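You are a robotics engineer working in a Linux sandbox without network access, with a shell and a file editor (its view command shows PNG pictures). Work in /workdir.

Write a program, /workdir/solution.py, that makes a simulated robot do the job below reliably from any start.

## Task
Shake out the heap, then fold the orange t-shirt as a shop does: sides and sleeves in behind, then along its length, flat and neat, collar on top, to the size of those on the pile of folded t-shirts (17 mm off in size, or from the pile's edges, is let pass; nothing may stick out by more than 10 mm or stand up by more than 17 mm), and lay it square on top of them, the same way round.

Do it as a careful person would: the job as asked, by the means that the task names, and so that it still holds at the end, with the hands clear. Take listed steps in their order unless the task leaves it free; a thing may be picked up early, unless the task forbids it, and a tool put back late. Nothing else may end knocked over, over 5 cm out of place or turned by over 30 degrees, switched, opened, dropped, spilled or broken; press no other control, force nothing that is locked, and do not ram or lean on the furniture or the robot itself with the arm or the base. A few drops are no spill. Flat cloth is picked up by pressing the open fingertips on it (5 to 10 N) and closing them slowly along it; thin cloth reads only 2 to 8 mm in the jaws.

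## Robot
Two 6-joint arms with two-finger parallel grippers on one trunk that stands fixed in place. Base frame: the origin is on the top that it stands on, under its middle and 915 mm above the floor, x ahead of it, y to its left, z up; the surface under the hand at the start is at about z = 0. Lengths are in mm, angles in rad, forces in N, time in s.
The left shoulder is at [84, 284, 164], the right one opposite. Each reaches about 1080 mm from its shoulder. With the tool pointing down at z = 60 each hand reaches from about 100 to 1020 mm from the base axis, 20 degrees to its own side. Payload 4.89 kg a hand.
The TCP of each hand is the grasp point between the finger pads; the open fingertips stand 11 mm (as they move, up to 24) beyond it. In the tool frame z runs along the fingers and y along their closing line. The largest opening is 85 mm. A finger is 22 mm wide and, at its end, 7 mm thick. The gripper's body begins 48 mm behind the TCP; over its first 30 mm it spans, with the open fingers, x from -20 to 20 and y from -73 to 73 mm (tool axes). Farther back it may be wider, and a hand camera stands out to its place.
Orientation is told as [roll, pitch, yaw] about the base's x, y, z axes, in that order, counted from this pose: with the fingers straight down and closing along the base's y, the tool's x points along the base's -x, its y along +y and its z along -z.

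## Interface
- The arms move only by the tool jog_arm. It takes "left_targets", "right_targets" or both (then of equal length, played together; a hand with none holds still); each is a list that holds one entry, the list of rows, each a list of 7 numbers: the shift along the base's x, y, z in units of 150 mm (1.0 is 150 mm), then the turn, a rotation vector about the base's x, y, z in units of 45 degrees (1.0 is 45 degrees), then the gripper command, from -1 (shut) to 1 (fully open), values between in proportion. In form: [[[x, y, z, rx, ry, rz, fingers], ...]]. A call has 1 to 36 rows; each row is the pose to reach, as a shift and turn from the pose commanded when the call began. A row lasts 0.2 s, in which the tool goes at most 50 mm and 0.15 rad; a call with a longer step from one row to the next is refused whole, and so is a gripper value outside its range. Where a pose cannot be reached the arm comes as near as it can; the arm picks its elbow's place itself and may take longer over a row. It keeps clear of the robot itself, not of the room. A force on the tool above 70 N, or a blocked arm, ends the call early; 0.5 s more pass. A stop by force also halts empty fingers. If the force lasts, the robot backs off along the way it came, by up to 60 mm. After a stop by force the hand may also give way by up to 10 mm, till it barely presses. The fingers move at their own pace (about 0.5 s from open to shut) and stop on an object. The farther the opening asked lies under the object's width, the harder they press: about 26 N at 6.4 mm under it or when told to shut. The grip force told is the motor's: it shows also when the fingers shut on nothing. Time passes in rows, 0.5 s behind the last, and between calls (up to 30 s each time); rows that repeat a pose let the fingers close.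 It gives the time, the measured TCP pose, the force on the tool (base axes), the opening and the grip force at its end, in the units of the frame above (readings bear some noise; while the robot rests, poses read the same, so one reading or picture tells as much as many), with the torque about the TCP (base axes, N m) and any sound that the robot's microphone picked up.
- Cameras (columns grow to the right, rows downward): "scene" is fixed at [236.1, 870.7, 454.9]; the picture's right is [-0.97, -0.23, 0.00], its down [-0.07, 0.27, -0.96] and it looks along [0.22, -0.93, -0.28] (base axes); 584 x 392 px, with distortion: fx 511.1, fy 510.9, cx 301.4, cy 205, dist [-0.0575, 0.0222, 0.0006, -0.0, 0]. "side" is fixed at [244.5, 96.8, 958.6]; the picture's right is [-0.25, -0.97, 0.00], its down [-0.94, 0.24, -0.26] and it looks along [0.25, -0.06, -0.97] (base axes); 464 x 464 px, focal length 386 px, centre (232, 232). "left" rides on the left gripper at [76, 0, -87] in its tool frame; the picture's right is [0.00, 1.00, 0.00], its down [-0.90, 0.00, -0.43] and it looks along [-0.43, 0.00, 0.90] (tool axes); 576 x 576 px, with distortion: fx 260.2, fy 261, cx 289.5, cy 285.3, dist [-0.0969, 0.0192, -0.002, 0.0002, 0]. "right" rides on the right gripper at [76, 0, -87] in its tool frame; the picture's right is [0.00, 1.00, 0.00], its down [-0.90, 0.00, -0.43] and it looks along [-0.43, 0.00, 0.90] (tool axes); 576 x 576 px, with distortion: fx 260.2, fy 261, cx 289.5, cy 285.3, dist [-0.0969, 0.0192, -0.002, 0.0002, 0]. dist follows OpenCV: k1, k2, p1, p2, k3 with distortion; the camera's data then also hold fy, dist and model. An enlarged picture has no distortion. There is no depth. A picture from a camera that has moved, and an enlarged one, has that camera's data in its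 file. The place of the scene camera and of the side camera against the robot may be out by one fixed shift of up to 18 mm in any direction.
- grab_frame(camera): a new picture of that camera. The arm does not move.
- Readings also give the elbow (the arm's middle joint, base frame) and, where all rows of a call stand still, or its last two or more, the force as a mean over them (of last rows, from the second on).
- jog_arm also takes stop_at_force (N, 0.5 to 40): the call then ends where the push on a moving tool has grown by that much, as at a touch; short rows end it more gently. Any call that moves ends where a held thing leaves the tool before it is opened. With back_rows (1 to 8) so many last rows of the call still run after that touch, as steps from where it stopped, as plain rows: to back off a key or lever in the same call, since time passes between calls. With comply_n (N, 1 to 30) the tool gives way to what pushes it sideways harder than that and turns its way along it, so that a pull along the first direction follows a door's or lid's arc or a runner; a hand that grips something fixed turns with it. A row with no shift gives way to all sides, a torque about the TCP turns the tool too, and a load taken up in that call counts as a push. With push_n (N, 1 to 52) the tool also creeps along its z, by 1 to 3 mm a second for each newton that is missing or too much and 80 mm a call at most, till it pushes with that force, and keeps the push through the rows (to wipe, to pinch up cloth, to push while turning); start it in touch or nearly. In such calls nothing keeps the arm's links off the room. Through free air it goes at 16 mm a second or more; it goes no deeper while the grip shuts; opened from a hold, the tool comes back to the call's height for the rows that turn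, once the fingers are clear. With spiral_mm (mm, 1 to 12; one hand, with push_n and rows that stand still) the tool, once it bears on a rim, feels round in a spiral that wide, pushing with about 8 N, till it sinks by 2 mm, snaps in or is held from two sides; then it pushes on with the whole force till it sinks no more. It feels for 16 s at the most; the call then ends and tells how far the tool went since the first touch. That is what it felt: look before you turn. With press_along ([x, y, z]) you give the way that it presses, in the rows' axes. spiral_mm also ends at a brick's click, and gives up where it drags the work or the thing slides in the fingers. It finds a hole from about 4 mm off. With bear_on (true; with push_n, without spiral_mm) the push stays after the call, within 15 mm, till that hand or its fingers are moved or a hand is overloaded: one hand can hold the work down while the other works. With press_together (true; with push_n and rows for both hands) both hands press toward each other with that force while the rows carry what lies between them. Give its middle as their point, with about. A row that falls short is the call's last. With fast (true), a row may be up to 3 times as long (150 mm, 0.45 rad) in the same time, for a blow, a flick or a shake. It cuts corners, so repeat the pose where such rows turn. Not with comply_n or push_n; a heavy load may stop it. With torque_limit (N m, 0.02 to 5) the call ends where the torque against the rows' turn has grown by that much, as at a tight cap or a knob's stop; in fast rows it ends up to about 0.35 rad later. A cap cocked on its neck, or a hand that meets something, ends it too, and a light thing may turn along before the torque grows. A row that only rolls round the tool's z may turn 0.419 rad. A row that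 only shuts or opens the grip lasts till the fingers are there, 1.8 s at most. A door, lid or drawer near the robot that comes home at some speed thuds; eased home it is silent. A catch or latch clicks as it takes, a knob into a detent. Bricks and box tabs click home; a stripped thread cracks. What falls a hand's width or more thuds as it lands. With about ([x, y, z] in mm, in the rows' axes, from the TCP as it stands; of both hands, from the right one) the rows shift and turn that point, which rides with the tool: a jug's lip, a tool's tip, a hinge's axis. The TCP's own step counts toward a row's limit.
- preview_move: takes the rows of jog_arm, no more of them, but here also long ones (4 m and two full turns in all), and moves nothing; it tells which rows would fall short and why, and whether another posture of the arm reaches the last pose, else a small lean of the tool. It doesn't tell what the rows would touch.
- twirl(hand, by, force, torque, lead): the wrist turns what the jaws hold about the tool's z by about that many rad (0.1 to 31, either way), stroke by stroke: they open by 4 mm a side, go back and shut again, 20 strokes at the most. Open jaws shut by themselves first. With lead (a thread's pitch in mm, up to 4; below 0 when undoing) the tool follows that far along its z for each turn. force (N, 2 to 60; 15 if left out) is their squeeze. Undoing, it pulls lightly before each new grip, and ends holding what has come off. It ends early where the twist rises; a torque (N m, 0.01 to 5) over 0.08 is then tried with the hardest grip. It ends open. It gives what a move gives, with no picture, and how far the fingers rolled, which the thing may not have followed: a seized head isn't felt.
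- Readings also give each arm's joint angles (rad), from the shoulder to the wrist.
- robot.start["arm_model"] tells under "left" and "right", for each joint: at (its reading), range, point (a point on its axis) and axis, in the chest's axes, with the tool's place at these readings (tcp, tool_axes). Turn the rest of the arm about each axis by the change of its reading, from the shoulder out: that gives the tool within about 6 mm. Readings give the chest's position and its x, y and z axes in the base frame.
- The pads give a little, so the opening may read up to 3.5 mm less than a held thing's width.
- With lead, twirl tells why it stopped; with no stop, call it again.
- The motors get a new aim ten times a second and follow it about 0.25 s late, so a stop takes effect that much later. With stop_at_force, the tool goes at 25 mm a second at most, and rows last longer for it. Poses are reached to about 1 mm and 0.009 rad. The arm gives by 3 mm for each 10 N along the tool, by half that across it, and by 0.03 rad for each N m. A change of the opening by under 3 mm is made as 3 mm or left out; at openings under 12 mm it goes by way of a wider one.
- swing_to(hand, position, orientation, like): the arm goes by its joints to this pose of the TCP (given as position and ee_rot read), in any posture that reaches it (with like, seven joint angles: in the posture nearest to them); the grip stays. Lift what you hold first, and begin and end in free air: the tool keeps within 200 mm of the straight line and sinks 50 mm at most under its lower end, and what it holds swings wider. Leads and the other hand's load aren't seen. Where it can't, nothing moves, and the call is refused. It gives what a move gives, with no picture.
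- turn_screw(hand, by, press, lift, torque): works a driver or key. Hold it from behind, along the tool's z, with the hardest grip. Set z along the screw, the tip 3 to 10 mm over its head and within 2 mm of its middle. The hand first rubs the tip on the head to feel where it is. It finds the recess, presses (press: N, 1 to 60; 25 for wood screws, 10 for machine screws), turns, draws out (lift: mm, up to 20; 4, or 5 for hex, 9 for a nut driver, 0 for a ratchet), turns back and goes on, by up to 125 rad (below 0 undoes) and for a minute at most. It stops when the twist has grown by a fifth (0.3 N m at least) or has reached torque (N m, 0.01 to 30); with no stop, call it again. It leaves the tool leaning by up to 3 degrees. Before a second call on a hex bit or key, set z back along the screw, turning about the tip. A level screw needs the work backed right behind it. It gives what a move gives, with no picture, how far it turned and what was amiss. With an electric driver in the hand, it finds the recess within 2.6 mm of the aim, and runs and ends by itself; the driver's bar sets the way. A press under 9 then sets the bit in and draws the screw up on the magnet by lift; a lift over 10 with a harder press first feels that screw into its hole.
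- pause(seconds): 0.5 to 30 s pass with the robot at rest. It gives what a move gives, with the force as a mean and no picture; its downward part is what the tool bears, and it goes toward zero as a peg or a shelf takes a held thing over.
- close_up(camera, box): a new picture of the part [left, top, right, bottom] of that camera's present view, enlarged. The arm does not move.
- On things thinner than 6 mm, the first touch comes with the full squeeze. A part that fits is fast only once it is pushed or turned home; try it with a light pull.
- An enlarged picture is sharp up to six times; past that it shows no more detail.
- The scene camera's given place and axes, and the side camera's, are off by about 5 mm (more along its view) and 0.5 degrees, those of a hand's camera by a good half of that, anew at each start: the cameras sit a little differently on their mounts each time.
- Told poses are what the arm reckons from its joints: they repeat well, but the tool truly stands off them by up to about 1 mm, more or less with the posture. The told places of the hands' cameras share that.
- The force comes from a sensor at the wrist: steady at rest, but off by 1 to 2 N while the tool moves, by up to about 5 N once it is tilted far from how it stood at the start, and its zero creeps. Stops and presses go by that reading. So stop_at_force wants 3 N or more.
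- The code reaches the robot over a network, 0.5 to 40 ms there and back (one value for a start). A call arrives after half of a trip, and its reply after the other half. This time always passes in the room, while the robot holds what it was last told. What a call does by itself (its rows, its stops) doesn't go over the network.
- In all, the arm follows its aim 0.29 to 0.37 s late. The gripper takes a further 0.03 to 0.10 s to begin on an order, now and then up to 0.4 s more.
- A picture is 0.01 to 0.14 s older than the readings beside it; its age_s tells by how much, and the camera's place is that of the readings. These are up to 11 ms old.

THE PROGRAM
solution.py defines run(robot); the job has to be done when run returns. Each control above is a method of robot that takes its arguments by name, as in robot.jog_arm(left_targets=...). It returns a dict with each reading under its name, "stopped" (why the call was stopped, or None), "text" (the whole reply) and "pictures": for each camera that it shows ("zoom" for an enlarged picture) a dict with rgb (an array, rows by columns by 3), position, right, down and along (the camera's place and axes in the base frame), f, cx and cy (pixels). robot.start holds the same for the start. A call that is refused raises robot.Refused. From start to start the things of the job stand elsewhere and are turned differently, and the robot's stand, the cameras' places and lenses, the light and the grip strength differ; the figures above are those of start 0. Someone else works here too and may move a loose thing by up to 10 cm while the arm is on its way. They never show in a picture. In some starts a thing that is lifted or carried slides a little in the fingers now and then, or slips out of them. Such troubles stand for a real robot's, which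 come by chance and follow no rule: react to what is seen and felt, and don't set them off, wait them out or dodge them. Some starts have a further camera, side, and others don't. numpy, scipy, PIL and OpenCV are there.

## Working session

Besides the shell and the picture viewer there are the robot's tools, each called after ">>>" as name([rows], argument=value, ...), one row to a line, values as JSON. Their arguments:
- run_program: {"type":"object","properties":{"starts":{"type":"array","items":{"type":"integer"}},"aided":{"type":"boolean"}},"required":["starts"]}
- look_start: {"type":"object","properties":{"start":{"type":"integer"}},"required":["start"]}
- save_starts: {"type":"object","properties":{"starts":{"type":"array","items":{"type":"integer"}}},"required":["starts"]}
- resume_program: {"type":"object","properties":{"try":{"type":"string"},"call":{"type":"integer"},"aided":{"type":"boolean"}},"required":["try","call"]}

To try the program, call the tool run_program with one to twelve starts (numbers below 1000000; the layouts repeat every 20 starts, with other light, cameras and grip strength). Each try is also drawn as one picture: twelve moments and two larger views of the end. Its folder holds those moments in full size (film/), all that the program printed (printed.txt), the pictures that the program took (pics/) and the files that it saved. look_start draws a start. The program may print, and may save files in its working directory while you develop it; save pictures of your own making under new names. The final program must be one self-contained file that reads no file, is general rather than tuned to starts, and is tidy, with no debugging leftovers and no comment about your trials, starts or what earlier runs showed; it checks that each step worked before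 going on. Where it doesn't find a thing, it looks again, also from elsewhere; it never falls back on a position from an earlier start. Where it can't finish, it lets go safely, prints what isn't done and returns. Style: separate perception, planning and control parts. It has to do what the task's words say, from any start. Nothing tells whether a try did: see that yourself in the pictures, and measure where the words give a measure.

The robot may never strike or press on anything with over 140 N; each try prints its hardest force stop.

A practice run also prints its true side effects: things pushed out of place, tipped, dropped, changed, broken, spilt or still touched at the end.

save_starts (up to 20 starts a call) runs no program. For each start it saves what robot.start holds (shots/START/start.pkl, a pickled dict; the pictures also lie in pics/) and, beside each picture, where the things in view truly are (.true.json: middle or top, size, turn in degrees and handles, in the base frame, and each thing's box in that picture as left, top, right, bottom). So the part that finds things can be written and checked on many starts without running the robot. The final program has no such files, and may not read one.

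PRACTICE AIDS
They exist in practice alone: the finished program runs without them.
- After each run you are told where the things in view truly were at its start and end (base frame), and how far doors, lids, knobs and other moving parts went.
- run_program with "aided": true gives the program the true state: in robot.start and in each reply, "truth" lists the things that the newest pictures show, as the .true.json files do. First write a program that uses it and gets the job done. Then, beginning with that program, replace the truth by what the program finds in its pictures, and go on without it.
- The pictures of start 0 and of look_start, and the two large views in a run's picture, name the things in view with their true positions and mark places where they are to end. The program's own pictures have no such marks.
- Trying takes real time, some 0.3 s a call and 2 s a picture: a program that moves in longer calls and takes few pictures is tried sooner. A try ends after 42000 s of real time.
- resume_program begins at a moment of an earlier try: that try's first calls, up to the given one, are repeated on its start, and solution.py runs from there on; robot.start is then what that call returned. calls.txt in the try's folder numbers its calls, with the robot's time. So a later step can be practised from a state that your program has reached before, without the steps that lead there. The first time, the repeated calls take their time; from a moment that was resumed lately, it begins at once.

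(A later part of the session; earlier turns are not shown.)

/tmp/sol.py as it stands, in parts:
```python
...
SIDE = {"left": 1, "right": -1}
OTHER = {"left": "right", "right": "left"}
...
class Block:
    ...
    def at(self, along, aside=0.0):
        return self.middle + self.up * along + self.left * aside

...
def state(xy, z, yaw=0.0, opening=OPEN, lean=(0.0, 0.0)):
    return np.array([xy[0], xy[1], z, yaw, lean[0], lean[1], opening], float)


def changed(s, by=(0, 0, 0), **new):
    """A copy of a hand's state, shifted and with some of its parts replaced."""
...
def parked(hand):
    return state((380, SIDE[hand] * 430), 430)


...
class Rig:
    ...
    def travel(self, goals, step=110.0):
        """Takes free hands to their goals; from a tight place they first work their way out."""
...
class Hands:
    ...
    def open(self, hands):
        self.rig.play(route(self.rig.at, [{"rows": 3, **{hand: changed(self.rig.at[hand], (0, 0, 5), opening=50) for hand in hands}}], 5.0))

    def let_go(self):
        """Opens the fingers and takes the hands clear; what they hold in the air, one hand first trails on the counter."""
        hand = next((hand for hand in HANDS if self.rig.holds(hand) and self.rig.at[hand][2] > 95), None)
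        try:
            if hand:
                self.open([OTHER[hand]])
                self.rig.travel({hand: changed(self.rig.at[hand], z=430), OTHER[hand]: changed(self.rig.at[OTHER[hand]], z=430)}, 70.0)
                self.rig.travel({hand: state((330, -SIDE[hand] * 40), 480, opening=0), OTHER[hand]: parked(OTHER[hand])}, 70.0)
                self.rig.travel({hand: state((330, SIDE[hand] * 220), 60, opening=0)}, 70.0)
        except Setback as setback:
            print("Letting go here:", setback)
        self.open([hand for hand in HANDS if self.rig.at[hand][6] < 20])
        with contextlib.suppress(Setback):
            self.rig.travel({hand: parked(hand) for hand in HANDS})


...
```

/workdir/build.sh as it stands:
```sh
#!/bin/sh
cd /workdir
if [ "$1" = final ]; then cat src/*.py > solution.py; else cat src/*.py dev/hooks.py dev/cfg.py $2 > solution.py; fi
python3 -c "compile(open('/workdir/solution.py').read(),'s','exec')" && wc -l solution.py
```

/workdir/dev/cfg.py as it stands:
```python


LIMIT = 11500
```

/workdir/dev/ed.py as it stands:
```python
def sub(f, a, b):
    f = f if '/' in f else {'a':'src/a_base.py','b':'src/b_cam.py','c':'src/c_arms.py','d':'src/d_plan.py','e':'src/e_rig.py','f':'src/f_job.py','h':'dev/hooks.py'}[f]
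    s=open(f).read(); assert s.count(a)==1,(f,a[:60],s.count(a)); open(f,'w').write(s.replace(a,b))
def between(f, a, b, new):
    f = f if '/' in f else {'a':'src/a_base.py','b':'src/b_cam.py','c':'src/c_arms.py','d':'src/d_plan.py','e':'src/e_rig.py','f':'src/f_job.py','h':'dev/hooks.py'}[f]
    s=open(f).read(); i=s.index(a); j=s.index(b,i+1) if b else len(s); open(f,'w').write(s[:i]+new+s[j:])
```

```bash
cd /workdir && cat src/a_base.py src/c_arms.py; cat dev/stuck.py; cat dev/mock.py
```

```text
"""Shake out a heaped t-shirt, fold it as a shop does and lay it on the pile.

Lengths are in mm and angles in rad, in the robot's base frame.
"""
import contextlib
import copy
import itertools
import re

import cv2
import numpy as np
from scipy import ndimage as ndi
from scipy.spatial import cKDTree
from scipy.spatial.transform import Rotation

HANDS = ("left", "right")
SIDE = {"left": 1, "right": -1}
OTHER = {"left": "right", "right": "left"}


class Setback(Exception):
    """A step did not work out."""


def unit(v):
    return np.asarray(v, float) / (np.linalg.norm(v) + 1e-12)


def normal(v):
    return np.array([-v[1], v[0]])


def heading(v):
    return np.arctan2(v[1], v[0])


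def wrap(angle):
    return (angle + np.pi) % (2 * np.pi) - np.pi


def turn(angle):
    c, s = np.cos(angle), np.sin(angle)
    return np.array([[c, -s], [s, c]])


# ---------------------------------------------------------------- planning
# A hand's state is [x, y, z, yaw, lean x, lean y, opening]: the fingers point down, turned by
# yaw about the vertical, then swung towards the horizontal direction lean by its length.

TOOL_DOWN = np.diag([-1.0, 1.0, -1.0])
OPEN = 85.0


def state(xy, z, yaw=0.0, opening=OPEN, lean=(0.0, 0.0)):
    return np.array([xy[0], xy[1], z, yaw, lean[0], lean[1], opening], float)


def changed(s, by=(0, 0, 0), **new):
    """A copy of a hand's state, shifted and with some of its parts replaced."""
    s = s.copy()
    s[:len(by)] += by
    for name, value in new.items():
        s[{"xy": slice(0, 2), "z": 2, "yaw": 3, "lean": slice(4, 6), "opening": 6}[name]] = value
    return s


def attitude(s):
    return Rotation.from_rotvec([s[5], -s[4], 0.0]) * Rotation.from_rotvec([0.0, 0.0, s[3]])


def tip_reach(opening):
    """How far the fingertips stand beyond the tool's point."""
    return float(np.interp(opening, [0, 15, 30, 45, 60, 85], [24.2, 24.2, 23.8, 21.8, 19.0, 10.9]))


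def tip_of(s):
    """The middle between the fingertips of a hand's state."""
    return s[:3] - attitude(s).apply([0, 0, tip_reach(s[6])])


def fingertips(point, yaw, lean=(0.0, 0.0), opening=0.0):
    """The state that puts the middle between the fingertips at a point."""
    s = state(point[:2], point[2], yaw, opening, lean)
    return changed(s, attitude(s).apply([0, 0, tip_reach(opening)]))


def eased(s):
    """A leaning hand's state, raised so that its lowest corner goes hardly deeper than an upright hand's."""
    dip = abs(attitude(s).as_matrix()[2, :2]) @ (11.0, s[6] / 2 + 3)
    return changed(s, (0, 0, max(dip - 3, 0)))


def gaps(a, a_radii, b, b_radii):
    """The least gap between two sets of capsules, each given by its two ends and its radius."""
    u, v = (a[:, 1] - a[:, 0])[:, None], (b[:, 1] - b[:, 0])[None]
    w = a[:, None, 0] - b[None, :, 0]
    uu, uv, vv = (u * u).sum(-1) + 1e-6, (u * v).sum(-1), (v * v).sum(-1) + 1e-6
    uw, vw = (u * w).sum(-1), (v * w).sum(-1)
    s = np.clip((uv * vw - vv * uw) / (uu * vv - uv * uv + 1e-6), 0, 1)
    t = np.clip((uv * s + vw) / vv, 0, 1)
    s = np.clip((uv * t - uw) / uu, 0, 1)
    return (np.linalg.norm(w + s[..., None] * u - t[..., None] * v, axis=-1) - a_radii[:, None] - b_radii).min(initial=np.inf)


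class Arm:
    """One arm, elbow up, as a chain of capsules."""

    RADII = np.array([62, 60, 50, 58, 42, 42, 42, 42, 26, 22, 16.0])
    POST, POST_RADIUS = np.array([[[0, 0, 0], [0, 0, 900.0]]]), np.array([45.0])
    FAR, LOW = 686.0, 90.0  # the hand does not go both that far ahead and that low: other things stand there

    def __init__(self, start, hand):
        model = start["arm_model"][hand]
        points = np.array(model["point"]) + start["chest position"]
        across = np.array(model["axis"][1])
        self.side, self.base = SIDE[hand], points[0]
        self.upper, self.fore = (np.linalg.norm(np.cross(points[j] - points[i], across)) for i, j in ((1, 3), (3, 4)))
        self.offsets = (points[[1, 4, 5]] - self.base) @ across
        self.things = np.zeros((0, 4))
        self.link = abs((points[6] - points[5]) @ model["axis"][5])
        self.tool = (np.array(model["tcp"]) + start["chest position"] - points[5]) @ model["tool_axes"][2]

    def shape(self, s):
        """The capsules for a hand's state, and the room left to the arm's own limits."""
        p = s[:3]
        x, y, z = (attitude(s).as_matrix() @ TOOL_DOWN).T
        wrist = p - self.tool * z
        radius = np.linalg.norm((wrist - self.base)[:2])
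        azimuth = heading(wrist - self.base) - np.arcsin(np.clip(self.offsets[2] / radius, -1, 1))
        out = np.array([np.cos(azimuth), np.sin(azimuth), 0.0])
        across = np.array([-out[1], out[0], 0.0])
        ahead = unit(np.cross(z, across))
        knee = wrist - self.link * ahead
        r, h = (knee - self.base) @ out, knee[2] - self.base[2]
        span = np.hypot(r, h)
        bend = np.arccos(np.clip((span ** 2 - self.upper ** 2 - self.fore ** 2) / (2 * self.upper * self.fore), -1, 1))
        slope = np.arctan2(r, h) - np.arctan2(self.fore * np.sin(bend), self.upper + self.fore * np.cos(bend))
        elbow = self.base + self.upper * (np.sin(slope) * out + [0, 0, np.cos(slope)])
        root = knee + across * (self.offsets[1] - self.offsets[2])
        offset, knuckle = self.offsets[0] * across, (38 + 0.12 * s[6]) * y
        parts = np.array([
            (self.base * [1, 1, 0], self.base), (self.base, self.base + offset), (self.base + offset, elbow + offset),
            (elbow + offset, elbow), (elbow, root), (root + 15 * self.side * across, knee),
            (knee - 15 * ahead, wrist), (wrist - 15 * z, p - 85 * z),
            (p - 55 * z + knuckle, p - 55 * z - knuckle), (p - 95 * z + 30 * x, p - 95 * z + 76 * x),
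            (p + s[6] / 2 * y, p - s[6] / 2 * y)])
        roll = np.arctan2(-x @ np.cross(ahead, z), -x @ ahead)
        roll = s[3] - azimuth + wrap(roll - s[3] + azimuth)
        room = min(self.upper + self.fore - span + 5, span - 145, radius - abs(self.offsets[2]),
                   200 * (3.05 - abs(roll)), 200 * (slope + 1.6), 100 * (0.95 - abs(z @ across)),
                   gaps(parts[5:], self.RADII[5:], parts[:3], self.RADII[:3]),
                   gaps(parts[2:], self.RADII[2:], self.POST, self.POST_RADIUS) + 10,
                   (parts[4:10, :, 2].min(1) - self.RADII[4:10]).min() + 10,
                   (np.maximum(self.FAR - parts[7:, :, 0], parts[7:, :, 2] - self.LOW) - self.RADII[7:, None]).min(),
                   gaps(parts[6:], self.RADII[6:], np.stack([self.things[:, :3]] * 2, 1), self.things[:, 3]))
        return parts, room


def route(start, legs, step):
    """Both hands' rows through the legs. A leg gives states by hand, and may set its "step" or "rows"."""
    rows = {hand: [start[hand]] for hand in HANDS}
    for leg in legs:
        moves = {hand: leg.get(hand, rows[hand][-1]) - rows[hand][-1] for hand in HANDS}
        pace, twist = leg.get("step", step), 0.42 if step > 50 else 0.14
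        need = max(max(np.linalg.norm(m[:3]) / pace, (abs(m[3]) + np.linalg.norm(m[4:6])) / twist) for m in moves.values())
        count = max(int(np.ceil(need - 1e-6)), leg.get("rows", 1))
        for hand in HANDS:
            first = rows[hand][-1]
            rows[hand] += [changed(first + moves[hand] * k / count, opening=(first + moves[hand])[6]) for k in range(1, count + 1)]
    return {hand: np.array(rows[hand][1:]) for hand in HANDS}


def apart(a, b):
    """The gap between two arms' capsules; the robot wants more of it round the shoulders, upper arms and fingers."""
    radii = Arm.RADII + np.r_[0, 18, 14, np.zeros(7), 6]
    return gaps(a, radii, b, radii) - 5


class Body:
    """Both arms, for telling how much room a path leaves them."""

    SAFE, AMPLE = 12.0, 24.0

    def __init__(self, start):
        self.arms = {hand: Arm(start, hand) for hand in HANDS}
        self.things = {}

    def avoid(self, where, points, radius):
        self.things[where] = np.c_[points, np.full(len(points), radius)]
        for arm in self.arms.values():
            arm.things = np.vstack(list(self.things.values()))

    def strain(self, room):
        return max(self.AMPLE + 4 - room, 0) ** 2 / 100 + max(self.SAFE + 2 - room, 0) ** 2 / 2

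    def rooms(self, path, lag=1):
        """The room in each row, also if one arm runs so many rows behind the other."""
        shapes = {hand: [self.arms[hand].shape(s) for s in path[hand]] for hand in HANDS}
        rooms, count = [room for hand in HANDS for _, room in shapes[hand]], len(path["left"])
        for i in range(count):
            for j in range(max(i - lag, 0), min(i + lag + 1, count)):
                rooms.append(apart(shapes["left"][i][0], shapes["right"][j][0]) + (0 if i == j else 15))
        return np.array(rooms)

    def room(self, plan):
        legs = [{hand: leg[hand] for hand in HANDS if hand in leg} for leg in plan.legs()]
        return self.rooms(route(legs[0], legs, 90.0), 0).min()

    def way_out(self, start, hands):
        """Legs that take hands up and out of a tight place in short steps, each the one that leaves most room."""
        def cost(hand, s):
            parts, room = self.arms[hand].shape(s)
            gap = apart(parts, self.arms[OTHER[hand]].shape(at[OTHER[hand]])[0])
            return self.strain(min(room, gap)) + np.linalg.norm((s - parked(hand))[:3]) / 20

        at, legs = dict(start), []
        for hand in list(hands) * 10:
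            at[hand] = min((changed(at[hand], by) for by in itertools.product((-8, 0, 8), (-8, 0, 8), (0, 10))), key=lambda s: cost(hand, s))
            legs.append({hand: at[hand]})
        return legs

    def safe(self, groups):
        """The safe plans, group by group: those with ample room in their order, then the others by their room."""
        for plans in groups:
            tight = []
            for plan in plans:
                room = self.room(plan)
                if room > self.AMPLE:
                    yield plan
                elif room > self.SAFE:
                    tight.append((room, plan))
            yield from (plan for _, plan in sorted(tight, key=lambda entry: -entry[0]))


import sys; K=int(sys.argv[1])
exec(open('/workdir/dev/feas.py').read())
rng=np.random.default_rng(K)
class R:
    class Refused(Exception): pass
    def __init__(s,S): s.start=pickle.load(open(f'/workdir/shots/{S}/start.pkl','rb')); s.w=3.0
    def jog_arm(s,**k):
        for h in HANDS:
            if h+'_targets' in k:
                a=np.vstack([np.zeros(7),k[h+'_targets'][0]]); fast=k.get('fast')
                assert len(a)<=37 and np.linalg.norm(np.diff(a[:,:3],axis=0),axis=1).max()*150<=(150 if fast else 50)
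                q=Rotation.from_rotvec(a[:,3:6]*np.pi/4); assert (q[1:]*q[:-1].inv()).magnitude().max()<=(0.45 if fast else 0.15)
        return dict(s.start,stopped=None,text='',left_width=s.w,right_width=s.w)
    def grab_frame(s,camera): return dict(pictures={camera:None})
_tp=true_pile
for S in range(K,20,2):
  for rep in range(2):
    def true_pile(S):
        p=_tp(S); return Block(p.middle+rng.uniform(-6,6,2),turn(rng.uniform(-0.04,0.04))@p.up,189,229,42)
    body,pile,p=feas(S,(470+rng.uniform(-6,10),45+rng.uniform(-10,14)),570-rng.uniform(0,20))
    job=Job(R(S)); job.rig.body=job.body=body; job.rig.at={h:parked(h) for h in HANDS}; out=[]
    ways_out=[0]; wo=body.way_out
    def counted(*a): ways_out[0]+=1; return wo(*a)
    body.way_out=counted
    try:
        job.pinch(p.grips); job.finish(p); job.pile_views(); out.append(f'ok/{ways_out[0]}')
    except Setback as e: out.append(str(e))
    for k in (5,8,12,-1):
        job.rig.at=dict(p.path[k]); job.let_go(); out.append(all(np.allclose(job.rig.at[h],parked(h)) for h in HANDS))
    print(S,'room',round(body.room(p)),*out,ways_out,flush=True)
# dry run without physics: the drawn shirt follows the plans ideally.  usage: mock.py start [angle] [front]
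import sys,os,pickle,numpy as np,cv2,json,glob,time
S=int(sys.argv[1]); D=f'/tmp/mock_start{S}'
os.makedirs(D,exist_ok=True); os.chdir(D); os.system(f'rm -f {D}/*')
exec(compile(open('/workdir/solution.py').read(),'solution.py','exec'))
Rot=Rotation
st=pickle.load(open(f'/workdir/shots/{S%20}/start.pkl','rb'))
for cam in ('side','scene','left'):
    b=[o for o in json.load(open(f'/workdir/shots/{S%20}/pics/000_{cam}.true.json'))['things'] if 'blue' in o['name']]
    if b: break
PILE=Block(np.array(b[0]['centre'][:2]),turn(np.radians(b[0]['yaw']+90))[:,0],178,220)
FINE=np.array([(u,v) for u in np.arange(-258,259,2.) for v in np.arange(-438,3,2.) if cv2.pointPolygonTest(PATTERN.astype(np.float32),(u,v),False)>=0])
INK=(abs(FINE[:,0])<60)&(abs(FINE[:,1]+172)<40)
W=dict(P=(FINE-[0,-218])*[0.35,0.45]+[345,80],front=False,n=0)
def render(pos):
    im=np.zeros((800,1400,3),np.uint8); im[:]=(220,170,110)
    def px(P,z): k=(pos[2]-0)/(pos[2]-z); P=(P-pos[:2])*k; return np.stack([700-P[:,1],400-P[:,0]],1).astype(np.int32)
    cv2.fillPoly(im,[px(np.array([PILE.at(a,s) for a,s in ((-110,89),(-110,-89),(90,-89),(110,-50),(98,0),(110,50),(90,89))]),32)],(95,110,130))
    for p in px(W['P'],W.get('z',3)): cv2.circle(im,tuple(p.tolist()),2,(200,90,35),-1)
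    if W['front']:
        for p in px(W['P'][INK],3): cv2.circle(im,tuple(p.tolist()),2,(60,70,80),-1)
    return dict(rgb=im,position=pos,right=np.array([0,-1,0.]),down=np.array([-1,0,0.]),along=np.array([0,0,-1.]),f=pos[2],cx=700,cy=400)
class R:
    class Refused(Exception): pass
    def __init__(s): s.start=st; s.r=dict(st,text='',stopped=None); s.n=0
    def jog_arm(s,left_targets=None,right_targets=None,fast=False,stop_at_force=None,**kw):
        s.n+=1; r=dict(s.r,stopped='touch' if stop_at_force==3 else None)
        for h,t in (('left',left_targets),('right',right_targets)):
            if t is None: continue
            a=np.vstack([np.zeros(7),t[0]]); assert len(a)<=37 and np.isfinite(a).all() and abs(a[:,6]).max()<=1
            assert np.linalg.norm(np.diff(a[:,:3],axis=0),axis=1).max()*150<=(150 if fast else 50),('long',s.n)
            q=Rot.from_rotvec(a[:,3:6]*np.pi/4); assert (q[1:]*q[:-1].inv()).magnitude().max()<=(0.45 if fast else 0.15),('turn',s.n)
            p=np.array(r[h+'_position'])+a[-1,:3]*150
            if stop_at_force==3 and p[2]<66: p[2]=66
            r[h+'_position']=list(p); r[h+'_ee_rot']=list((q[-1]*Rot.from_euler('xyz',r[h+'_ee_rot'])).as_euler('xyz')); r[h+'_width']=max(2,(a[-1,6]+1)*42.5); n=len(a)-1
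        r['clock']+=n*0.2+0.5; s.r=r; return r
    def preview_move(s,**k): assert len(k['left_targets'][0])<=36; return dict(s.r,text='fine')
    def close_up(s,camera,box): return dict(s.r,pictures={'zoom':render(np.array(s.r[camera+'_position'])+[0,0,87])})
    def pause(s,seconds): s.r=dict(s.r,stopped=None); return s.r
    def grab_frame(s,camera): return dict(s.r,pictures={camera:render(np.array(s.r.get(camera+'_position',[300,300,900.]))+[0,0,87])})
_lf=lies_flat
def lies_flat(o,lay,k): return _lf(o,lay,k) and k>0
def effect(r,self,plan,*a):
    if isinstance(plan,Stretch): return
    if isinstance(plan,Carry) and LAST['stage']==1: W['Q']=W['P']; W['P']=W['P']-[150,0]
    if LAST['stage']!=len(list(plan.stages())): return
    if isinstance(plan,Carry): W['P']=W['Q']
    if isinstance(plan,Dangle): W['z']=3
    if isinstance(plan,Dangle): W['P']=np.c_[330+FINE[:,0]*0.25,plan.end[1]+SIDE[plan.hand]*(FINE[:,1]*1.1+20)]
    elif isinstance(plan,Relay):
        if plan.stroke or plan.hang!=320:
            hem=plan.hang>410; up=plan.drag*(-1 if hem else 1); v=-416 if hem else plan.hang-436
            over=(turn(plan.spin)@plan.grips['left'].out)@plan.drag<0
            W['P']=plan.end+np.outer(FINE[:,1]-v,up)+np.outer(FINE[:,0],-normal(up)); W['front']=bool(W['front'])!=bool(over)
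        else:
            l=Lay(np.radians(float(sys.argv[2])) if len(sys.argv)>2 else -2.2,(0,0)); l.shift=np.array([310,40])-l.flat((0,-215))+np.array([0,0])
            W['P']=Lay(l.angle,l.shift,((-AHEAD,-255),) ).place(FINE); W['front']=len(sys.argv)>3
    elif isinstance(plan,Fold):
        plan.level=plan.through@plan.out; W['P']=W['P']-np.clip(2*(W['P']@plan.out-plan.level+5),0,None)[:,None]*plan.out+np.clip(W['P']@plan.out-plan.level+5,0,10)[:,None]*plan.out
    else:
        d=W['P']-plan.packet.middle; W['P']=PILE.middle+np.outer(d@plan.packet.up,PILE.up)+np.outer(d@plan.packet.left,PILE.left); W['z']=47
wrap_fn(Job,'run_stage',after=effect)
def _bump(r,rel,*a):
    W['n']+=1
    if W['n']<3: rel.rise[200:210,180:190]=12; rel.rise[80:90,100:110]=9
wrap_fn(Relief,'__init__',after=_bump)
r=R(); t=time.time(); run(r); print('clock',round(r.r['clock']),'calls',r.n,'cpu',round(time.time()-t))
os.system(r"grep -v '^\[' log.txt | grep -v '!!' | cut -c1-170")
```

```bash
cd /workdir && cat src/d_plan.py
```

```text
MIDDLE = np.array([353.0, 45.0])  # of the free counter between the arms
AHEAD, LEFT = np.eye(2)


def parked(hand):
    return state((380, SIDE[hand] * 430), 430)


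def viewpoint(hand):
    return state(MIDDLE + [32, SIDE[hand] * 190], 470)


def ways(start, goals):
    """Choices of legs that take free hands to their goals: together, in turn, or by way of their own sides."""
    raised = {hand: changed(start[hand], z=max(start[hand][2], 110)) for hand in goals}
    above = {hand: changed(goals[hand], z=max(goals[hand][2], 110)) for hand in goals}
    aside = {hand: state((380, SIDE[hand] * 330), 380, opening=goals[hand][6]) for hand in goals}
    in_turn = [[{hand: above[hand]} for hand in order if hand in goals] for order in (HANDS, HANDS[::-1])]
    for middle in ([above], *in_turn, [aside, above], *([aside, *legs] for legs in in_turn)):
        legs, now = [], dict(start)
        for leg in (raised, *middle, goals):
            if not all(np.allclose(s, now[hand]) for hand, s in leg.items()):
                legs.append(leg)
                now.update(leg)
        yield legs


class Grip:
    """A hold on the cloth's edge: one finger bears on the cloth, the other sweeps the edge up against it."""

    def __init__(self, edge, out, bite=20.0, gap=12.0, slants=(0.06, 0.06), thickness=1.0, clearance=16.0):
        self.anchor, self.out, self.opening = edge - bite * out, out, bite + gap
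        self.slants, self.thickness, self.clearance = slants, thickness, clearance
        self.lean, self.press, self.yaw = -out * slants[1], 2.0, 0.0

    def pose(self, share, lift=0.0):
        """The hand's state with that share of the opening left."""
        opening, slant = share * self.opening, np.interp(share, (0.5, 1), self.slants[::-1])
        press = self.press * np.interp(share, (0, 0.25), (0, 1))
        z = max((opening + 3) * np.sin(slant), self.thickness) - press
        across = np.r_[self.out * np.cos(slant), -np.sin(slant)]
        return fingertips(np.r_[self.anchor, z + lift] + across * max(opening, 2) / 2, self.yaw, -self.out * slant, opening)

    def hover(self):
        return self.pose(1.0, self.clearance + 30)

    def firmer(self):
        grip = copy.copy(self)
        grip.anchor, grip.opening, grip.press = self.anchor - 8 * self.out, self.opening + 10, self.press + 1
        return grip


class Pinch(Grip):
    """A hold on top of the cloth. Both fingers close alike, so that they do not drag what lies under it."""

    def pose(self, share, lift=0.0):
        return fingertips(np.r_[self.anchor, lift], self.yaw, opening=share * self.opening)


def with_yaws(grips, spin=0.0):
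    """The grips, by hand, with each choice of yaws that lets the fingers close across the edge."""
    def choices(hand):
        easy = -SIDE[hand] * 0.7 - spin / 2
        first = easy + wrap(2 * (heading(normal(grips[hand].out)) - easy)) / 2
        return first, first - np.pi * np.sign(first - easy + 1e-9)

    for yaws in itertools.product(*map(choices, grips)):
        chosen = {hand: copy.copy(grip) for hand, grip in grips.items()}
        for grip, yaw in zip(chosen.values(), yaws):
            grip.yaw = yaw
        yield chosen


def let_fall(ends, opening, wipe=0.0):
    """Legs that open the outer fingers, so that the held edge falls, and wipe it flat. ends: hand -> point, way, yaw, lean."""
    def leg(onward, lift):
        return {hand: eased(fingertips(point + np.r_[way * (opening / 2 - 2 + onward), lift], yaw, lean, opening))
                for hand, (point, way, yaw, lean) in ends.items()}

    return [{**leg(0, 1), "rows": 3}, *[{**leg(wipe, 1), "step": 14}] * (wipe > 0), {**leg(wipe, 12), "rows": 2}, leg(wipe, 45)]


class Plan:
    """Grips to make, stages of legs to run while holding, and legs that let go."""

    STEP = 45.0

    def __init__(self, grips):
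        self.grips = grips

    def stages(self):
        return []

    def release(self):
        return []

    def legs(self):
        hover = {hand: self.grips[hand].hover() if hand in self.grips else parked(hand) for hand in HANDS}
        closing = [{hand: grip.pose(*step) for hand, grip in self.grips.items()} for step in ((1.0, 14.0), (1.0,), (0.5,), (0.0,))]
        return [hover, *closing, *itertools.chain(*self.stages()), *self.release()]


class Dangle(Plan):
    """One hand shakes the shirt out in the air and trails it on the counter towards its own side."""

    STEP = 140.0

    def __init__(self, grips):
        self.grips, (self.hand,) = grips, grips
        self.end = state((330, SIDE[self.hand] * 300), 60, opening=0)

    def stages(self):
        hand, side = self.hand, SIDE[self.hand]
        lifted = self.grips[hand].pose(0, np.interp(self.grips[hand].anchor[1], (280, 380), (150, 430)))
        top = state((330, -side * 170), 620, -side * 1.05, 0, turn(-side * 0.96)[:, 0] * 0.78)
        yield [{hand: lifted, "step": 75}, {hand: top, "step": 110}, *({hand: changed(top, (0, 0, dz))} for dz in (60, -70, 60, -70, 60, -40)),
               {hand: changed(top, (0, -side * 50, -80)), "rows": 2}, {hand: self.end, "step": 80}]

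    def release(self):
        return [{self.hand: changed(self.end, opening=50), "rows": 2}, {self.hand: changed(self.end, (0, 0, 60), opening=50)}]


def reaching(hand, point, yaw):
    """The state for fingertips at a point; high up on the other arm's side, the hand leans to reach it."""
    lean = np.interp(-SIDE[hand] * point[1], (80, 280), (0, 0.45)) * np.interp(point[2], (100, 400), (0, 1))
    return fingertips(point, yaw, lean * np.array([0.4, -SIDE[hand]]))


class Relay(Plan):
    """Both hands lift the shirt, shake it taut between them and trail it flat on the counter.

    A short stroke the other way first turns drooping sleeves and corners to the side that ends on top.
    """

    STEP, STROKE, REST = 110.0, 220.0, 8.0

    def __init__(self, grips, spin, drag, end, hang, span, slide=25.0, stroke=True):
        self.grips, self.spin, self.drag, self.end, self.hang, self.span = grips, spin, drag, end, hang, span
        self.between = grips["left"].anchor - grips["right"].anchor
        self.start = grips["right"].anchor + self.between / 2
        self.touch = np.clip(end - drag * (hang + slide), (135, -300), (600, 270))
        self.stroke = self.STROKE * stroke

    def hands(self, middle, z, share=1.0):
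        span = np.linalg.norm(self.between) * (1 - share) + self.span * share
        half = turn(self.spin * share) @ unit(self.between) * span / 2
        return {hand: reaching(hand, np.r_[middle + SIDE[hand] * half, z], grip.yaw + self.spin * share) for hand, grip in self.grips.items()}

    def stages(self):
        over, top = self.touch + self.drag * 200, self.hang + 75
        yield [self.hands(self.start, 70, 0.0), *(self.hands(self.start + (over - self.start) * k, 70 + (top - 70) * k, k)
                                                  for k in np.linspace(0, 1, 6)[1:])]
        legs = [self.hands(over, top + dz) for dz in (40, -45, 40, -45, 40, 0)]
        if self.stroke:
            legs += [{**self.hands(over, self.hang + 20), "rows": 3}, {**self.hands(self.touch, self.hang - self.stroke), "step": 70}]
        yield legs + [{**self.hands(self.touch, self.hang + 20), "rows": 5}, {"rows": 2},
                      {**self.hands(self.end - self.drag * 20, 28), "step": 70}, {**self.hands(self.end, self.REST), "rows": 2}]

    def release(self):
        ends = {}
        for hand, s in self.hands(self.end, 0).items():
            grip = self.grips[hand]
            way = turn(self.spin) @ grip.out
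            ends[hand] = np.r_[s[:2], self.REST], way * (-1 if way @ self.drag < -0.7 else 1), s[3], (0, 0)
        return let_fall(ends, 32.0)


class Stretch(Plan):
    """Both hands draw the sleeves apart, just over the counter, each by its pull at most."""

    LEANS = {"left": (-0.25, 0.0), "right": (0.0, 0.0)}  # the left hand comes close to its shoulder

    def __init__(self, grips, pulls):
        self.grips = grips
        self.ends = {hand: grip.anchor + grip.out * pulls[hand] for hand, grip in grips.items()}

    def hands(self, places, z=22.0):
        return {hand: fingertips(np.r_[places[hand], z], grip.yaw, self.LEANS[hand]) for hand, grip in self.grips.items()}

    def stages(self):
        yield [self.hands({hand: grip.anchor for hand, grip in self.grips.items()})]
        yield [self.hands(self.ends)]

    def release(self):
        slack = {hand: self.ends[hand] - 3 * grip.out for hand, grip in self.grips.items()}
        ends = {hand: (np.r_[slack[hand], 9], grip.out, grip.yaw, self.LEANS[hand]) for hand, grip in self.grips.items()}
        return [self.hands(slack, 9.0)] + let_fall(ends, 32.0)


def askew(between):
    """How far the line from the right hand to the left one is turned from the robot's own."""
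    return wrap(heading(between) - np.pi / 2)


def tip_grip(outline, point):
    return Grip(*outline.tip(point), bite=30.0, gap=16.0)


def dangles(outline, skip):
    """Dangles by the shirt's tips, those that stand out most first, after skipping so many."""
    tips = outline.tips()[:6]
    for tip in tips[skip:] + tips[:skip]:
        for hand in HANDS[::1 if tip[1] > 150 else -1]:
            yield map(Dangle, with_yaws({hand: tip_grip(outline, tip)}))


def fetches(outline):
    """Dangles by a pinch on top of a shirt that lies on other things."""
    for way in (AHEAD, AHEAD - LEFT, -LEFT):
        edge = outline.rim(outline.middle, unit(way))
        yield map(Dangle, with_yaws({"left": Pinch(edge - 15 * unit(way), unit(way), 30.0, 15.0, clearance=100.0)}))


def tip_relays(grips, held, slack):
    """Relays by two far tips of the shirt, drawn apart by slack; held is the grip, by hand, that is already made."""
    both = {**grips, **held}
    between = both["left"].anchor - both["right"].anchor
    for x in (-108, -93, -78, -58, -38):
        yield [Relay({**both, **chosen}, -askew(between), -AHEAD, MIDDLE + [x, -35], 320.0, np.linalg.norm(between) + slack, stroke=False)
               for chosen in with_yaws(grips, -askew(between))]


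def sleeve_grips(outline, bite):
    """Choices of grips on both sleeves of a shirt that lies with its collar towards the robot, first where it is widest."""
    def ends(back):
        return [outline.rim(outline.middle - back * AHEAD, SIDE[hand] * LEFT, 300.0) for hand in HANDS]

    widest = max(np.arange(40, 150, 5), key=lambda back: np.linalg.norm(np.subtract(*ends(back))))
    for back in widest - np.arange(0, 61, 15):
        yield {hand: Grip(end, SIDE[hand] * LEFT, bite) for hand, end in zip(HANDS, ends(back))}


def stretches(outline):
    """Stretches that may bring each sleeve to its full reach from the body's middle line."""
    middle = outline.points[outline.points[:, 0] > outline.middle[0]].mean(0)
    for grips in sleeve_grips(outline, 22.0):
        pulls = {hand: np.clip(SLEEVE_TIP[0] - 14 - (grip.anchor - middle) @ grip.out, 10, 90) for hand, grip in grips.items()}
        yield [Stretch(chosen, pulls) for chosen in with_yaws(grips)]


def hem_edges(outline, lay, bare, inset):
    """The places to hold the hem, inset from its corners; None if the outline has no such corners, or no bare ones if asked."""
    corners = []
    for side in (1, -1):
        site, out = HEM_CORNER * [side, 1], side * lay.across - lay.up
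        near = outline.edge[np.linalg.norm(outline.edge - lay.flat(site), axis=1) < (32 if bare else 75)]
        if not len(near) or bare and lay.layered(site + [-25 * side, 10], 20) and lay.layered(site + [-15 * side, 0], 26):
            return None
        corners.append(near[np.argmax(near @ out)])
    along = unit(corners[0] - corners[1])
    if not 230 < np.linalg.norm(corners[0] - corners[1]) < 335 or not bare and abs(outline.depth(np.linspace(*corners, 12))).max() > 25:
        return None
    return [outline.rim(corner + 30 * lay.up - inset * side * along, -lay.up) for corner, side in zip(corners, (1, -1))]


def shoulder_edges(outline, lay, sites, slack, bare):
    """The places on the outline to hold sites on the shoulders; None if they lie off by more than slack, or not bare if asked."""
    edges = [outline.rim(lay.flat(site) - (slack + 10) * lay.up, lay.up) for site in sites]
    for site, edge in zip(sites, edges):
        stretch = lay.flat(EDGE[np.linalg.norm(EDGE - site, axis=1) < 30])
        if np.linalg.norm(edge - lay.flat(site)) > slack or bare and (lay.layered(site, 26) or np.mean(abs(outline.depth(stretch))) > 8):
            return None
    return edges


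def relays(lay, sites, edges, layouts):
    """Relays by two sites on the hem or on the shoulders. A layout is the collar's heading, the middle and whether to turn over."""
    if edges is None:
        return
    sign = 1 if sites[0][1] > -LENGTH / 2 else -1
    from_middle = sign * (np.mean(sites, 0)[1] + LENGTH / 2) - 20
    span = min(np.linalg.norm(sites[0] - sites[1]) + 2, np.linalg.norm(edges[0] - edges[1]) + 28)
    for angle, middle, over in layouts:
        spin, drag = wrap(angle - heading(lay.up) + np.pi * over), sign * turn(angle)[:, 0]
        for slide, order in itertools.product((25.0,) if sign < 0 else (90.0, 40.0), (edges, edges[::-1])):
            first = askew(order[0] - order[1])
            if max(abs(first), abs(first + spin)) < 2.2:
                yield [Relay(grips, spin, drag, middle + drag * from_middle, LENGTH / 2 + from_middle, span, slide)
                       for grips in with_yaws({hand: Grip(edge, sign * lay.up) for hand, edge in zip(HANDS, order)}, spin)]


def edge_relays(outline, lay, done):
    """Relays that bring the shirt nearer to lying flat and face down with its collar towards the robot, best first."""
    def crosswise(easier):
        layouts = [(angle, MIDDLE + shift, over) for angle, shift in ((1.47, [12, 15]), (-1.85, [22, -35])) for over in (False, True)]
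        return sorted(layouts, key=lambda layout: abs(wrap(layout[0] - heading(lay.up) + np.pi * layout[2])) - 0.5 * easier * layout[0])

    def by_hem(bare, inset=12.0):
        sites = [(HEM_CORNER - [inset + 3, 0]) * [side, 1] for side in (1, -1)]
        return relays(lay, sites, hem_edges(outline, lay, bare, inset), [(np.pi, MIDDLE, outline.shows_front)] + crosswise(-1))

    def by_shoulders(slack, bare):
        for places in ((125, -125), (125, -90), (90, -125), (90, -90), (125, -70), (70, -125)):
            sites = [np.array([u, np.interp(abs(u), *HALF_PATTERN[[6, 5, 4]].T)]) for u in places]
            yield from relays(lay, sites, shoulder_edges(outline, lay, sites, slack, bare), crosswise(1))

    yield from by_hem(not done or lay.matched < 600)
    for slack, bare in ((14, True), (14, False), (35, False)):
        yield from by_shoulders(slack, bare)
    yield from by_hem(False)
    yield from by_hem(False, 38.0)


def body_misfit(outline, lay):
    """How far the outline departs from the flat pattern's, the sleeves left aside."""
    return abs(outline.depth(lay.flat(EDGE[BODY_EDGE]))).max()


def flattenings(outline, lay, done):
    """What to do next with a shirt that does not lie flat yet, after the plans that are done.

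    Where trailing it by the hem leaves creases, the sleeves are drawn apart; if that is not enough, it is shaken out by them.
    A shirt that is far from flat after all that is twisted, and nothing here helps.
    """
    last = done[-1] if done else None
    if isinstance(last, Relay) and last.drag @ AHEAD > 0.9 and not outline.shows_front:
        if body_misfit(outline, lay) > 40 and any(isinstance(plan, Stretch) for plan in done):
            return
        yield from stretches(outline)
    if isinstance(last, Stretch):
        for grips in sleeve_grips(outline, 30.0):
            yield from tip_relays(grips, {}, 6.0)
    if lay.matched > 380:
        yield from edge_relays(outline, lay, done)


def lies_flat(outline, lay, stretched):
    """Whether the shirt lies flat, face down and in place. The more often they were drawn apart, the more the sleeves may be tucked in."""
    in_place = lay.up @ AHEAD < -0.96 and np.linalg.norm(lay.flat((0, -LENGTH / 2)) - MIDDLE) < 35
    off = body_misfit(outline, lay)
    return in_place and not outline.shows_front and off < 14 and lay.matched - 12 * off > 1050 - 50 * stretched


class Fold(Plan):
    """Both hands turn a part of the shirt over a line and lay it on the rest. The line runs through a point, across out."""

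    def __init__(self, grips, through, out, rest, rise, wipe):
        self.grips, self.through, self.out, self.rest, self.rise, self.wipe = grips, through, out, rest, rise, wipe

    def point(self, grip, angle):
        radius = (grip.anchor - self.through) @ self.out
        return np.r_[grip.anchor - self.out * radius * (1 - np.cos(angle)), self.rise * radius * np.sin(angle) + self.rest * angle / np.pi]

    def hands(self, angle):
        return {hand: fingertips(self.point(grip, angle), grip.yaw, grip.lean * np.cos(angle)) for hand, grip in self.grips.items()}

    def stages(self):
        yield [self.hands(angle) for angle in np.linspace(0, np.pi, 11)[1:]]

    def release(self):
        ends = {hand: (self.point(grip, np.pi), -self.out, grip.yaw, -grip.lean) for hand, grip in self.grips.items()}
        return let_fall(ends, 32.0, self.wipe)


SIDE_LOSS, LENGTH_LOSS = 5.0, 11.0  # a fold's outer edge ends this far short of where the cloth is mirrored
TAPER = 0.026  # the sides run together towards the hem, so that its half hides under the collar's


def side_folds(outline, lay, side, half_width):
    """Folds of one side and its sleeve, held at the hem's corner and at the cuff."""
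    out, chest = side * lay.across, SLEEVE_TIP[1] - 12
    through = lay.flat((side * (half_width + SIDE_LOSS), chest))
    for cuff in (chest, chest - 20):
        edges = [outline.rim(lay.flat((side * 110, v)), out) for v in (HEM_CORNER[1] + 15, cuff)]
        yield [Fold(grips, through, unit(out - TAPER * lay.up), 10.0, 0.8, 0.0) for order in (edges, edges[::-1])
               for grips in with_yaws({hand: Grip(edge, out) for hand, edge in zip(HANDS, order)})]


def shoulder_corners(outline, block, inset=14.0):
    """Points on the shoulders of a folded shirt, next to its sides, by hand."""
    corners = {}
    for hand in HANDS:
        aside = block.left * np.sign(block.left @ LEFT) * SIDE[hand]
        corners[hand] = outline.rim(outline.rim(block.at(block.length / 2 - 55), aside) - aside * inset, block.up)
    return corners


LENGTH_RISE, LENGTH_BITE, LENGTH_REST = 0.68, 32.0, 22.0


def length_folds(outline, strip, length):
    """Folds of the collar's half on the hem's half, first those for which the arms need most room."""
    corners = shoulder_corners(outline, strip)
    for short, slants, wipe in itertools.product((0, 6), ((0.08, 0.12), (0.03, 0.04)), (20.0, 14.0, 7.0, 0.0)):
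        grips = {hand: Grip(corner, strip.up, LENGTH_BITE, 14.0, slants, 3.0) for hand, corner in corners.items()}
        through = strip.at(strip.length / 2 - length + short - LENGTH_LOSS)
        yield [Fold(chosen, through, strip.up, LENGTH_REST, LENGTH_RISE, wipe) for chosen in with_yaws(grips)]


class Carry(Plan):
    """Both hands lift the folded shirt by its open end and trail it on the pile.

    Its phase is -3 where it first hangs, -2 beside the pile, -1 over it, 0 at the first touch and 1 when it lies.
    """

    PHASES = np.r_[-3:-0.9:0.5, -0.6, -0.3, 0:1.01:0.125]
    STEP, BULGE, ROLL, REST, SAG = 40.0, 0.7, 5.0, 11.0, 16.0

    def __init__(self, grips, packet, pile, body):
        self.grips, self.packet, self.pile = grips, packet, pile
        self.spin = wrap(heading(pile.up) - heading(packet.up))
        self.hang = np.mean([(grip.anchor - packet.middle) @ packet.up for grip in grips.values()]) + packet.length / 2
        self.aside = {hand: (grip.anchor - packet.middle) @ packet.left for hand, grip in grips.items()}
        self.places = np.array([packet.at(-packet.length / 2), pile.middle + [30, -170], pile.at(5), pile.at(-packet.length / 2)])
        self.path = []
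        for phase in self.PHASES[::-1]:
            self.path.insert(0, self.leaning(body, phase, *self.path[:1]))

    def turned(self, phase):
        return self.spin * np.interp(phase, (-3, -1), (0, 1))

    def point(self, phase, aside):
        """A point on the line between the hands, as if they did not lean."""
        place = [np.interp(phase, (-3, -2, -1, 0), part) for part in self.places.T] + turn(self.turned(phase)) @ self.packet.left * aside
        if phase <= 0:
            return np.r_[place, self.pile.top + self.hang + np.interp(phase, (-0.3, 0), (22, 0))]
        shares = np.array([phase, 1 - phase])
        onward, up = (1 - self.BULGE) * shares + self.BULGE * np.sin(shares * np.pi / 2)
        return np.r_[place + self.pile.up * onward * (self.hang + self.ROLL), self.pile.top + self.REST + up * (self.hang - self.REST)]

    def hand(self, hand, phase, lean):
        point = self.point(phase, self.aside[hand])
        point[:2] -= self.pile.up * self.SAG * np.sin(lean[0]) * np.interp(phase, (0, 1), (1, 0))
        return eased(fingertips(point, self.grips[hand].yaw + self.turned(phase), turn(heading(self.pile.up)) @ lean))

    def leaning(self, body, phase, following=None):
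        """Both hands at a phase, leaning just enough to keep the arms clear of each other, of things and of the hanging shirt."""
        easy, spread = np.interp(phase, (-2, 0, 1), (0, -0.75, 0)), 3 if following else 8
        edges = np.array([(self.point(phase, aside), self.point(min(phase, 0), aside) - [0, 0, self.hang])
                          for aside in (self.packet.width / 2, -self.packet.width / 2)])
        options = {hand: [] for hand in HANDS}
        for hand in HANDS:
            near = following[hand][4:6] @ turn(heading(self.pile.up)) if following else 0.0
            other = following and body.arms[OTHER[hand]].shape(following[OTHER[hand]])[0]
            for step in itertools.product(range(-spread, spread + 1), repeat=2):
                lean = near + 0.1 * np.array(step)
                pose = self.hand(hand, phase, lean)
                releasing = [] if following else [leg[hand] for leg in self.opening({hand: pose})]
                shapes, rooms = zip(*map(body.arms[hand].shape, [pose] + releasing))
                brush = min(gaps(shapes[0][:3], Arm.RADII[:3], edges, 15.0), 0)
                cost = (lean - (easy, 0)) ** 2 @ (1, 2) + 0.005 * np.dot(step, step) + body.strain(min(rooms)) + brush ** 2 / 300
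                options[hand].append((cost + (body.strain(apart(shapes[0], other) + 13) if following else 0), pose, shapes))
        best, least = None, np.inf
        for left, right in sorted(itertools.product(*options.values()), key=lambda pair: pair[0][0] + pair[1][0])[:1500]:
            if left[0] + right[0] > least:
                break
            cost = left[0] + right[0] + body.strain(min(map(apart, left[2][::2], right[2][::2])))
            if cost < least:
                best, least = {"left": left[1], "right": right[1]}, cost
        return best

    def rising(self, share):
        angle = share * np.pi / 2
        shift = np.r_[-self.packet.up * self.hang * (1 - np.cos(angle)), 6 + self.hang * np.sin(angle) * (0.75 + 0.25 * share)]
        return {hand: fingertips(np.r_[grip.anchor, 0] + shift, grip.yaw, grip.lean * (1 - share))
                for hand, grip in self.grips.items()}

    def opening(self, states):
        legs = let_fall({hand: (self.point(1, self.aside[hand]), self.pile.up, s[3], s[4:6]) for hand, s in states.items()}, 26.0)
        out = {hand: changed(s, -30 * self.pile.left * (s[4:6] @ self.pile.left)) for hand, s in legs.pop().items()}
        return legs + [out, {hand: changed(s, np.r_[-40 * self.pile.up, 50]) for hand, s in out.items()}]

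    def stages(self):
        yield [*map(self.rising, (0.2, 0.4, 0.6, 0.8))]
        yield [self.rising(1.0)] + self.path[:5] + [{**leg, "step": 20} for leg in self.path[5:7]]
        yield [{**leg, "step": step} for leg, step in zip(self.path[7:], itertools.chain((10, 6, 8), itertools.repeat(30)))]

    def release(self):
        return self.opening(self.path[-1])

    def putting_back(self):
        """Legs that undo the first stage."""
        ends = {hand: (np.r_[grip.anchor, 14], self.packet.up, grip.yaw, grip.lean) for hand, grip in self.grips.items()}
        return [*map(self.rising, (0.6, 0.4, 0.2, 0.05))] + let_fall(ends, 32.0, 12.0)


BASE_ROOM = 107.0  # kept between the laid shirt and the left arm's first axis


def carries(outline, packet, hem, pile, body):
    """Carries by the shoulders and the hem under them, which lies at a point.

    Laying the shirt a little farther on keeps it and the hands off the left shoulder, a deeper bite keeps them off the pile's far end.
    """
    corners = shoulder_corners(outline, packet)
    from_base = np.linalg.norm(np.maximum(abs(pile.own(body.arms["left"].base[:2])) - [pile.length / 2, pile.width / 2], 0))
    for depth, onward in ((35, 0), (35, 3), (46, 0), (35, 6), (60, 0), (48, 6), (35, 10)):
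        goal = Block(pile.at(max(onward, min(BASE_ROOM - from_base, 5))), pile.up, pile.width, pile.length, pile.top)
        bites = {hand: min(depth + np.clip((corner - hem) @ packet.up, 0, 32), OPEN - 12) for hand, corner in corners.items()}
        for slants in ((0.14, 0.22), (0.1, 0.12), (0.04, 0.06)):
            grips = {hand: Grip(corner, packet.up, bites[hand], 12.0, slants, 7.0) for hand, corner in corners.items()}
            choices = [chosen for chosen in with_yaws(grips) if body.room(Plan(chosen)) > body.SAFE]
            if choices:
                yield (Carry(chosen, packet, goal, body) for chosen in choices)
                break


class Pat(Plan):
    """The left hand presses down a spot of the shirt on the pile."""

    def __init__(self, spot, pile, yaw, lean):
        self.ready, self.above, self.down = (
            {"left": fingertips(np.r_[xy, pile.top + z], yaw, lean, 35.0), "right": parked("right")}
            for xy, z in ((pile.at(30), 160), (spot, 50), (spot, 5)))

    def legs(self):
        return [self.ready, self.above, self.down]


def pats(spot, pile):
    for slant in (0.0, 0.2, 0.4, 0.6):
        yield [Pat(spot, pile, yaw, turn(yaw) @ AHEAD * slant * sign) for sign in (-1, 1) for yaw in (0.0, -0.8, 0.8, -1.6)]
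```

```bash
cd /workdir && cat > /tmp/e1.py <<'EOF'
exec(open('/workdir/dev/ed.py').read())
sub('f','''                self.rig.travel({hand: changed(self.rig.at[hand], z=430), OTHER[hand]: changed(self.rig.at[OTHER[hand]], z=430)}, 70.0)
                self.rig.travel({hand: state((330, -SIDE[hand] * 40), 480, opening=0), OTHER[hand]: parked(OTHER[hand])}, 70.0)
''','''                self.rig.travel({OTHER[hand]: parked(OTHER[hand])}, 70.0)
                self.rig.travel({hand: state((380, self.rig.at[hand][1]), 430, opening=0)}, 70.0)
                self.rig.travel({hand: state((330, -SIDE[hand] * 40), 480, opening=0)}, 70.0)
''')
EOF
python3 /tmp/e1.py && cat src/*.py > /tmp/sol.py && (time (python3 dev/stuck.py 0 > /tmp/s0.txt & python3 dev/stuck.py 1 > /tmp/s1.txt; wait)); cat /tmp/s0.txt /tmp/s1.txt | cut -c1-150 | sort | uniq -c | sort -k2 -n | head -60
```

```text
      1 0 room 25 ok/0 True True True True [1]
      1 0 room 27 ok/0 True True True True [1]
      1 1 room 17 ok/0 True True True True [1]
      1 1 room 22 ok/0 True True True True [1]
      1 2 room 17 ok/0 True True True True [2]
      1 2 room 17 ok/1 True True True True [4]
      1 3 room 21 ok/0 True True True True [2]
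      1 3 room 25 ok/0 True True True True [1]
      1 4 room 17 ok/1 True True True True [4]
      1 4 room 18 ok/0 True True True True [1]
      1 5 room 25 ok/0 True True True True [1]
      1 5 room 26 ok/0 True True True True [1]
      1 6 room 14 ok/0 True True True True [2]
      1 6 room 17 ok/0 True True True True [2]
      1 7 room 26 ok/0 True True True True [1]
      1 7 room 27 ok/0 True True True True [1]
      2 8 room 13 ok/0 True True True True [0]
      1 9 room 25 ok/0 True True True True [1]
      1 9 room 26 ok/0 True True True True [2]
      2 10 room 26 ok/0 True True True True [1]
      2 11 room 21 ok/0 True True True True [1]
      1 12 room 25 ok/0 True True True True [1]
      1 12 room 26 ok/0 True True True True [1]
      1 13 room 20 ok/0 True True True True [1]
      1 13 room 21 ok/0 True True True True [1]
      2 14 room 18 ok/0 True True True True [3]
      1 15 room 25 ok/0 True True True True [1]
      1 15 room 26 ok/0 True True True True [1]
      1 16 room 20 ok/0 True True True True [1]
      1 16 room 25 ok/0 True True True True [1]
      1 17 room 23 ok/0 True True True True [2]
      1 17 room 25 ok/0 True True True True [1]
      1 18 room 18 ok/0 True True True True [2]
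      1 18 room 25 ok/0 True True True True [2]
      2 19 room 17 ok/0 True True True True [1]
real	4m7.142s
user	7m25.291s
sys	0m0.637s
```

```bash
cd /workdir && ./build.sh; python3 dev/mock.py 20 | tail -3; ./build.sh final && rm -rf src_029 && cp -r src src_029 && python3 -m pyflakes solution.py 2>/dev/null; python3 -c "import ast;ast.parse(open('solution.py').read())"; wc -l solution.py; grep -n "open(\|DEV\|wrap_fn\|truth" solution.py | head
```

```text
1737 solution.py
    piles []
END
clock 176 calls 106 cpu 22
1592 solution.py
1592 solution.py
1397:    def open(self, hands):
1405:                self.open([OTHER[hand]])
1412:        self.open([hand for hand in HANDS if self.rig.at[hand][6] < 20])
```

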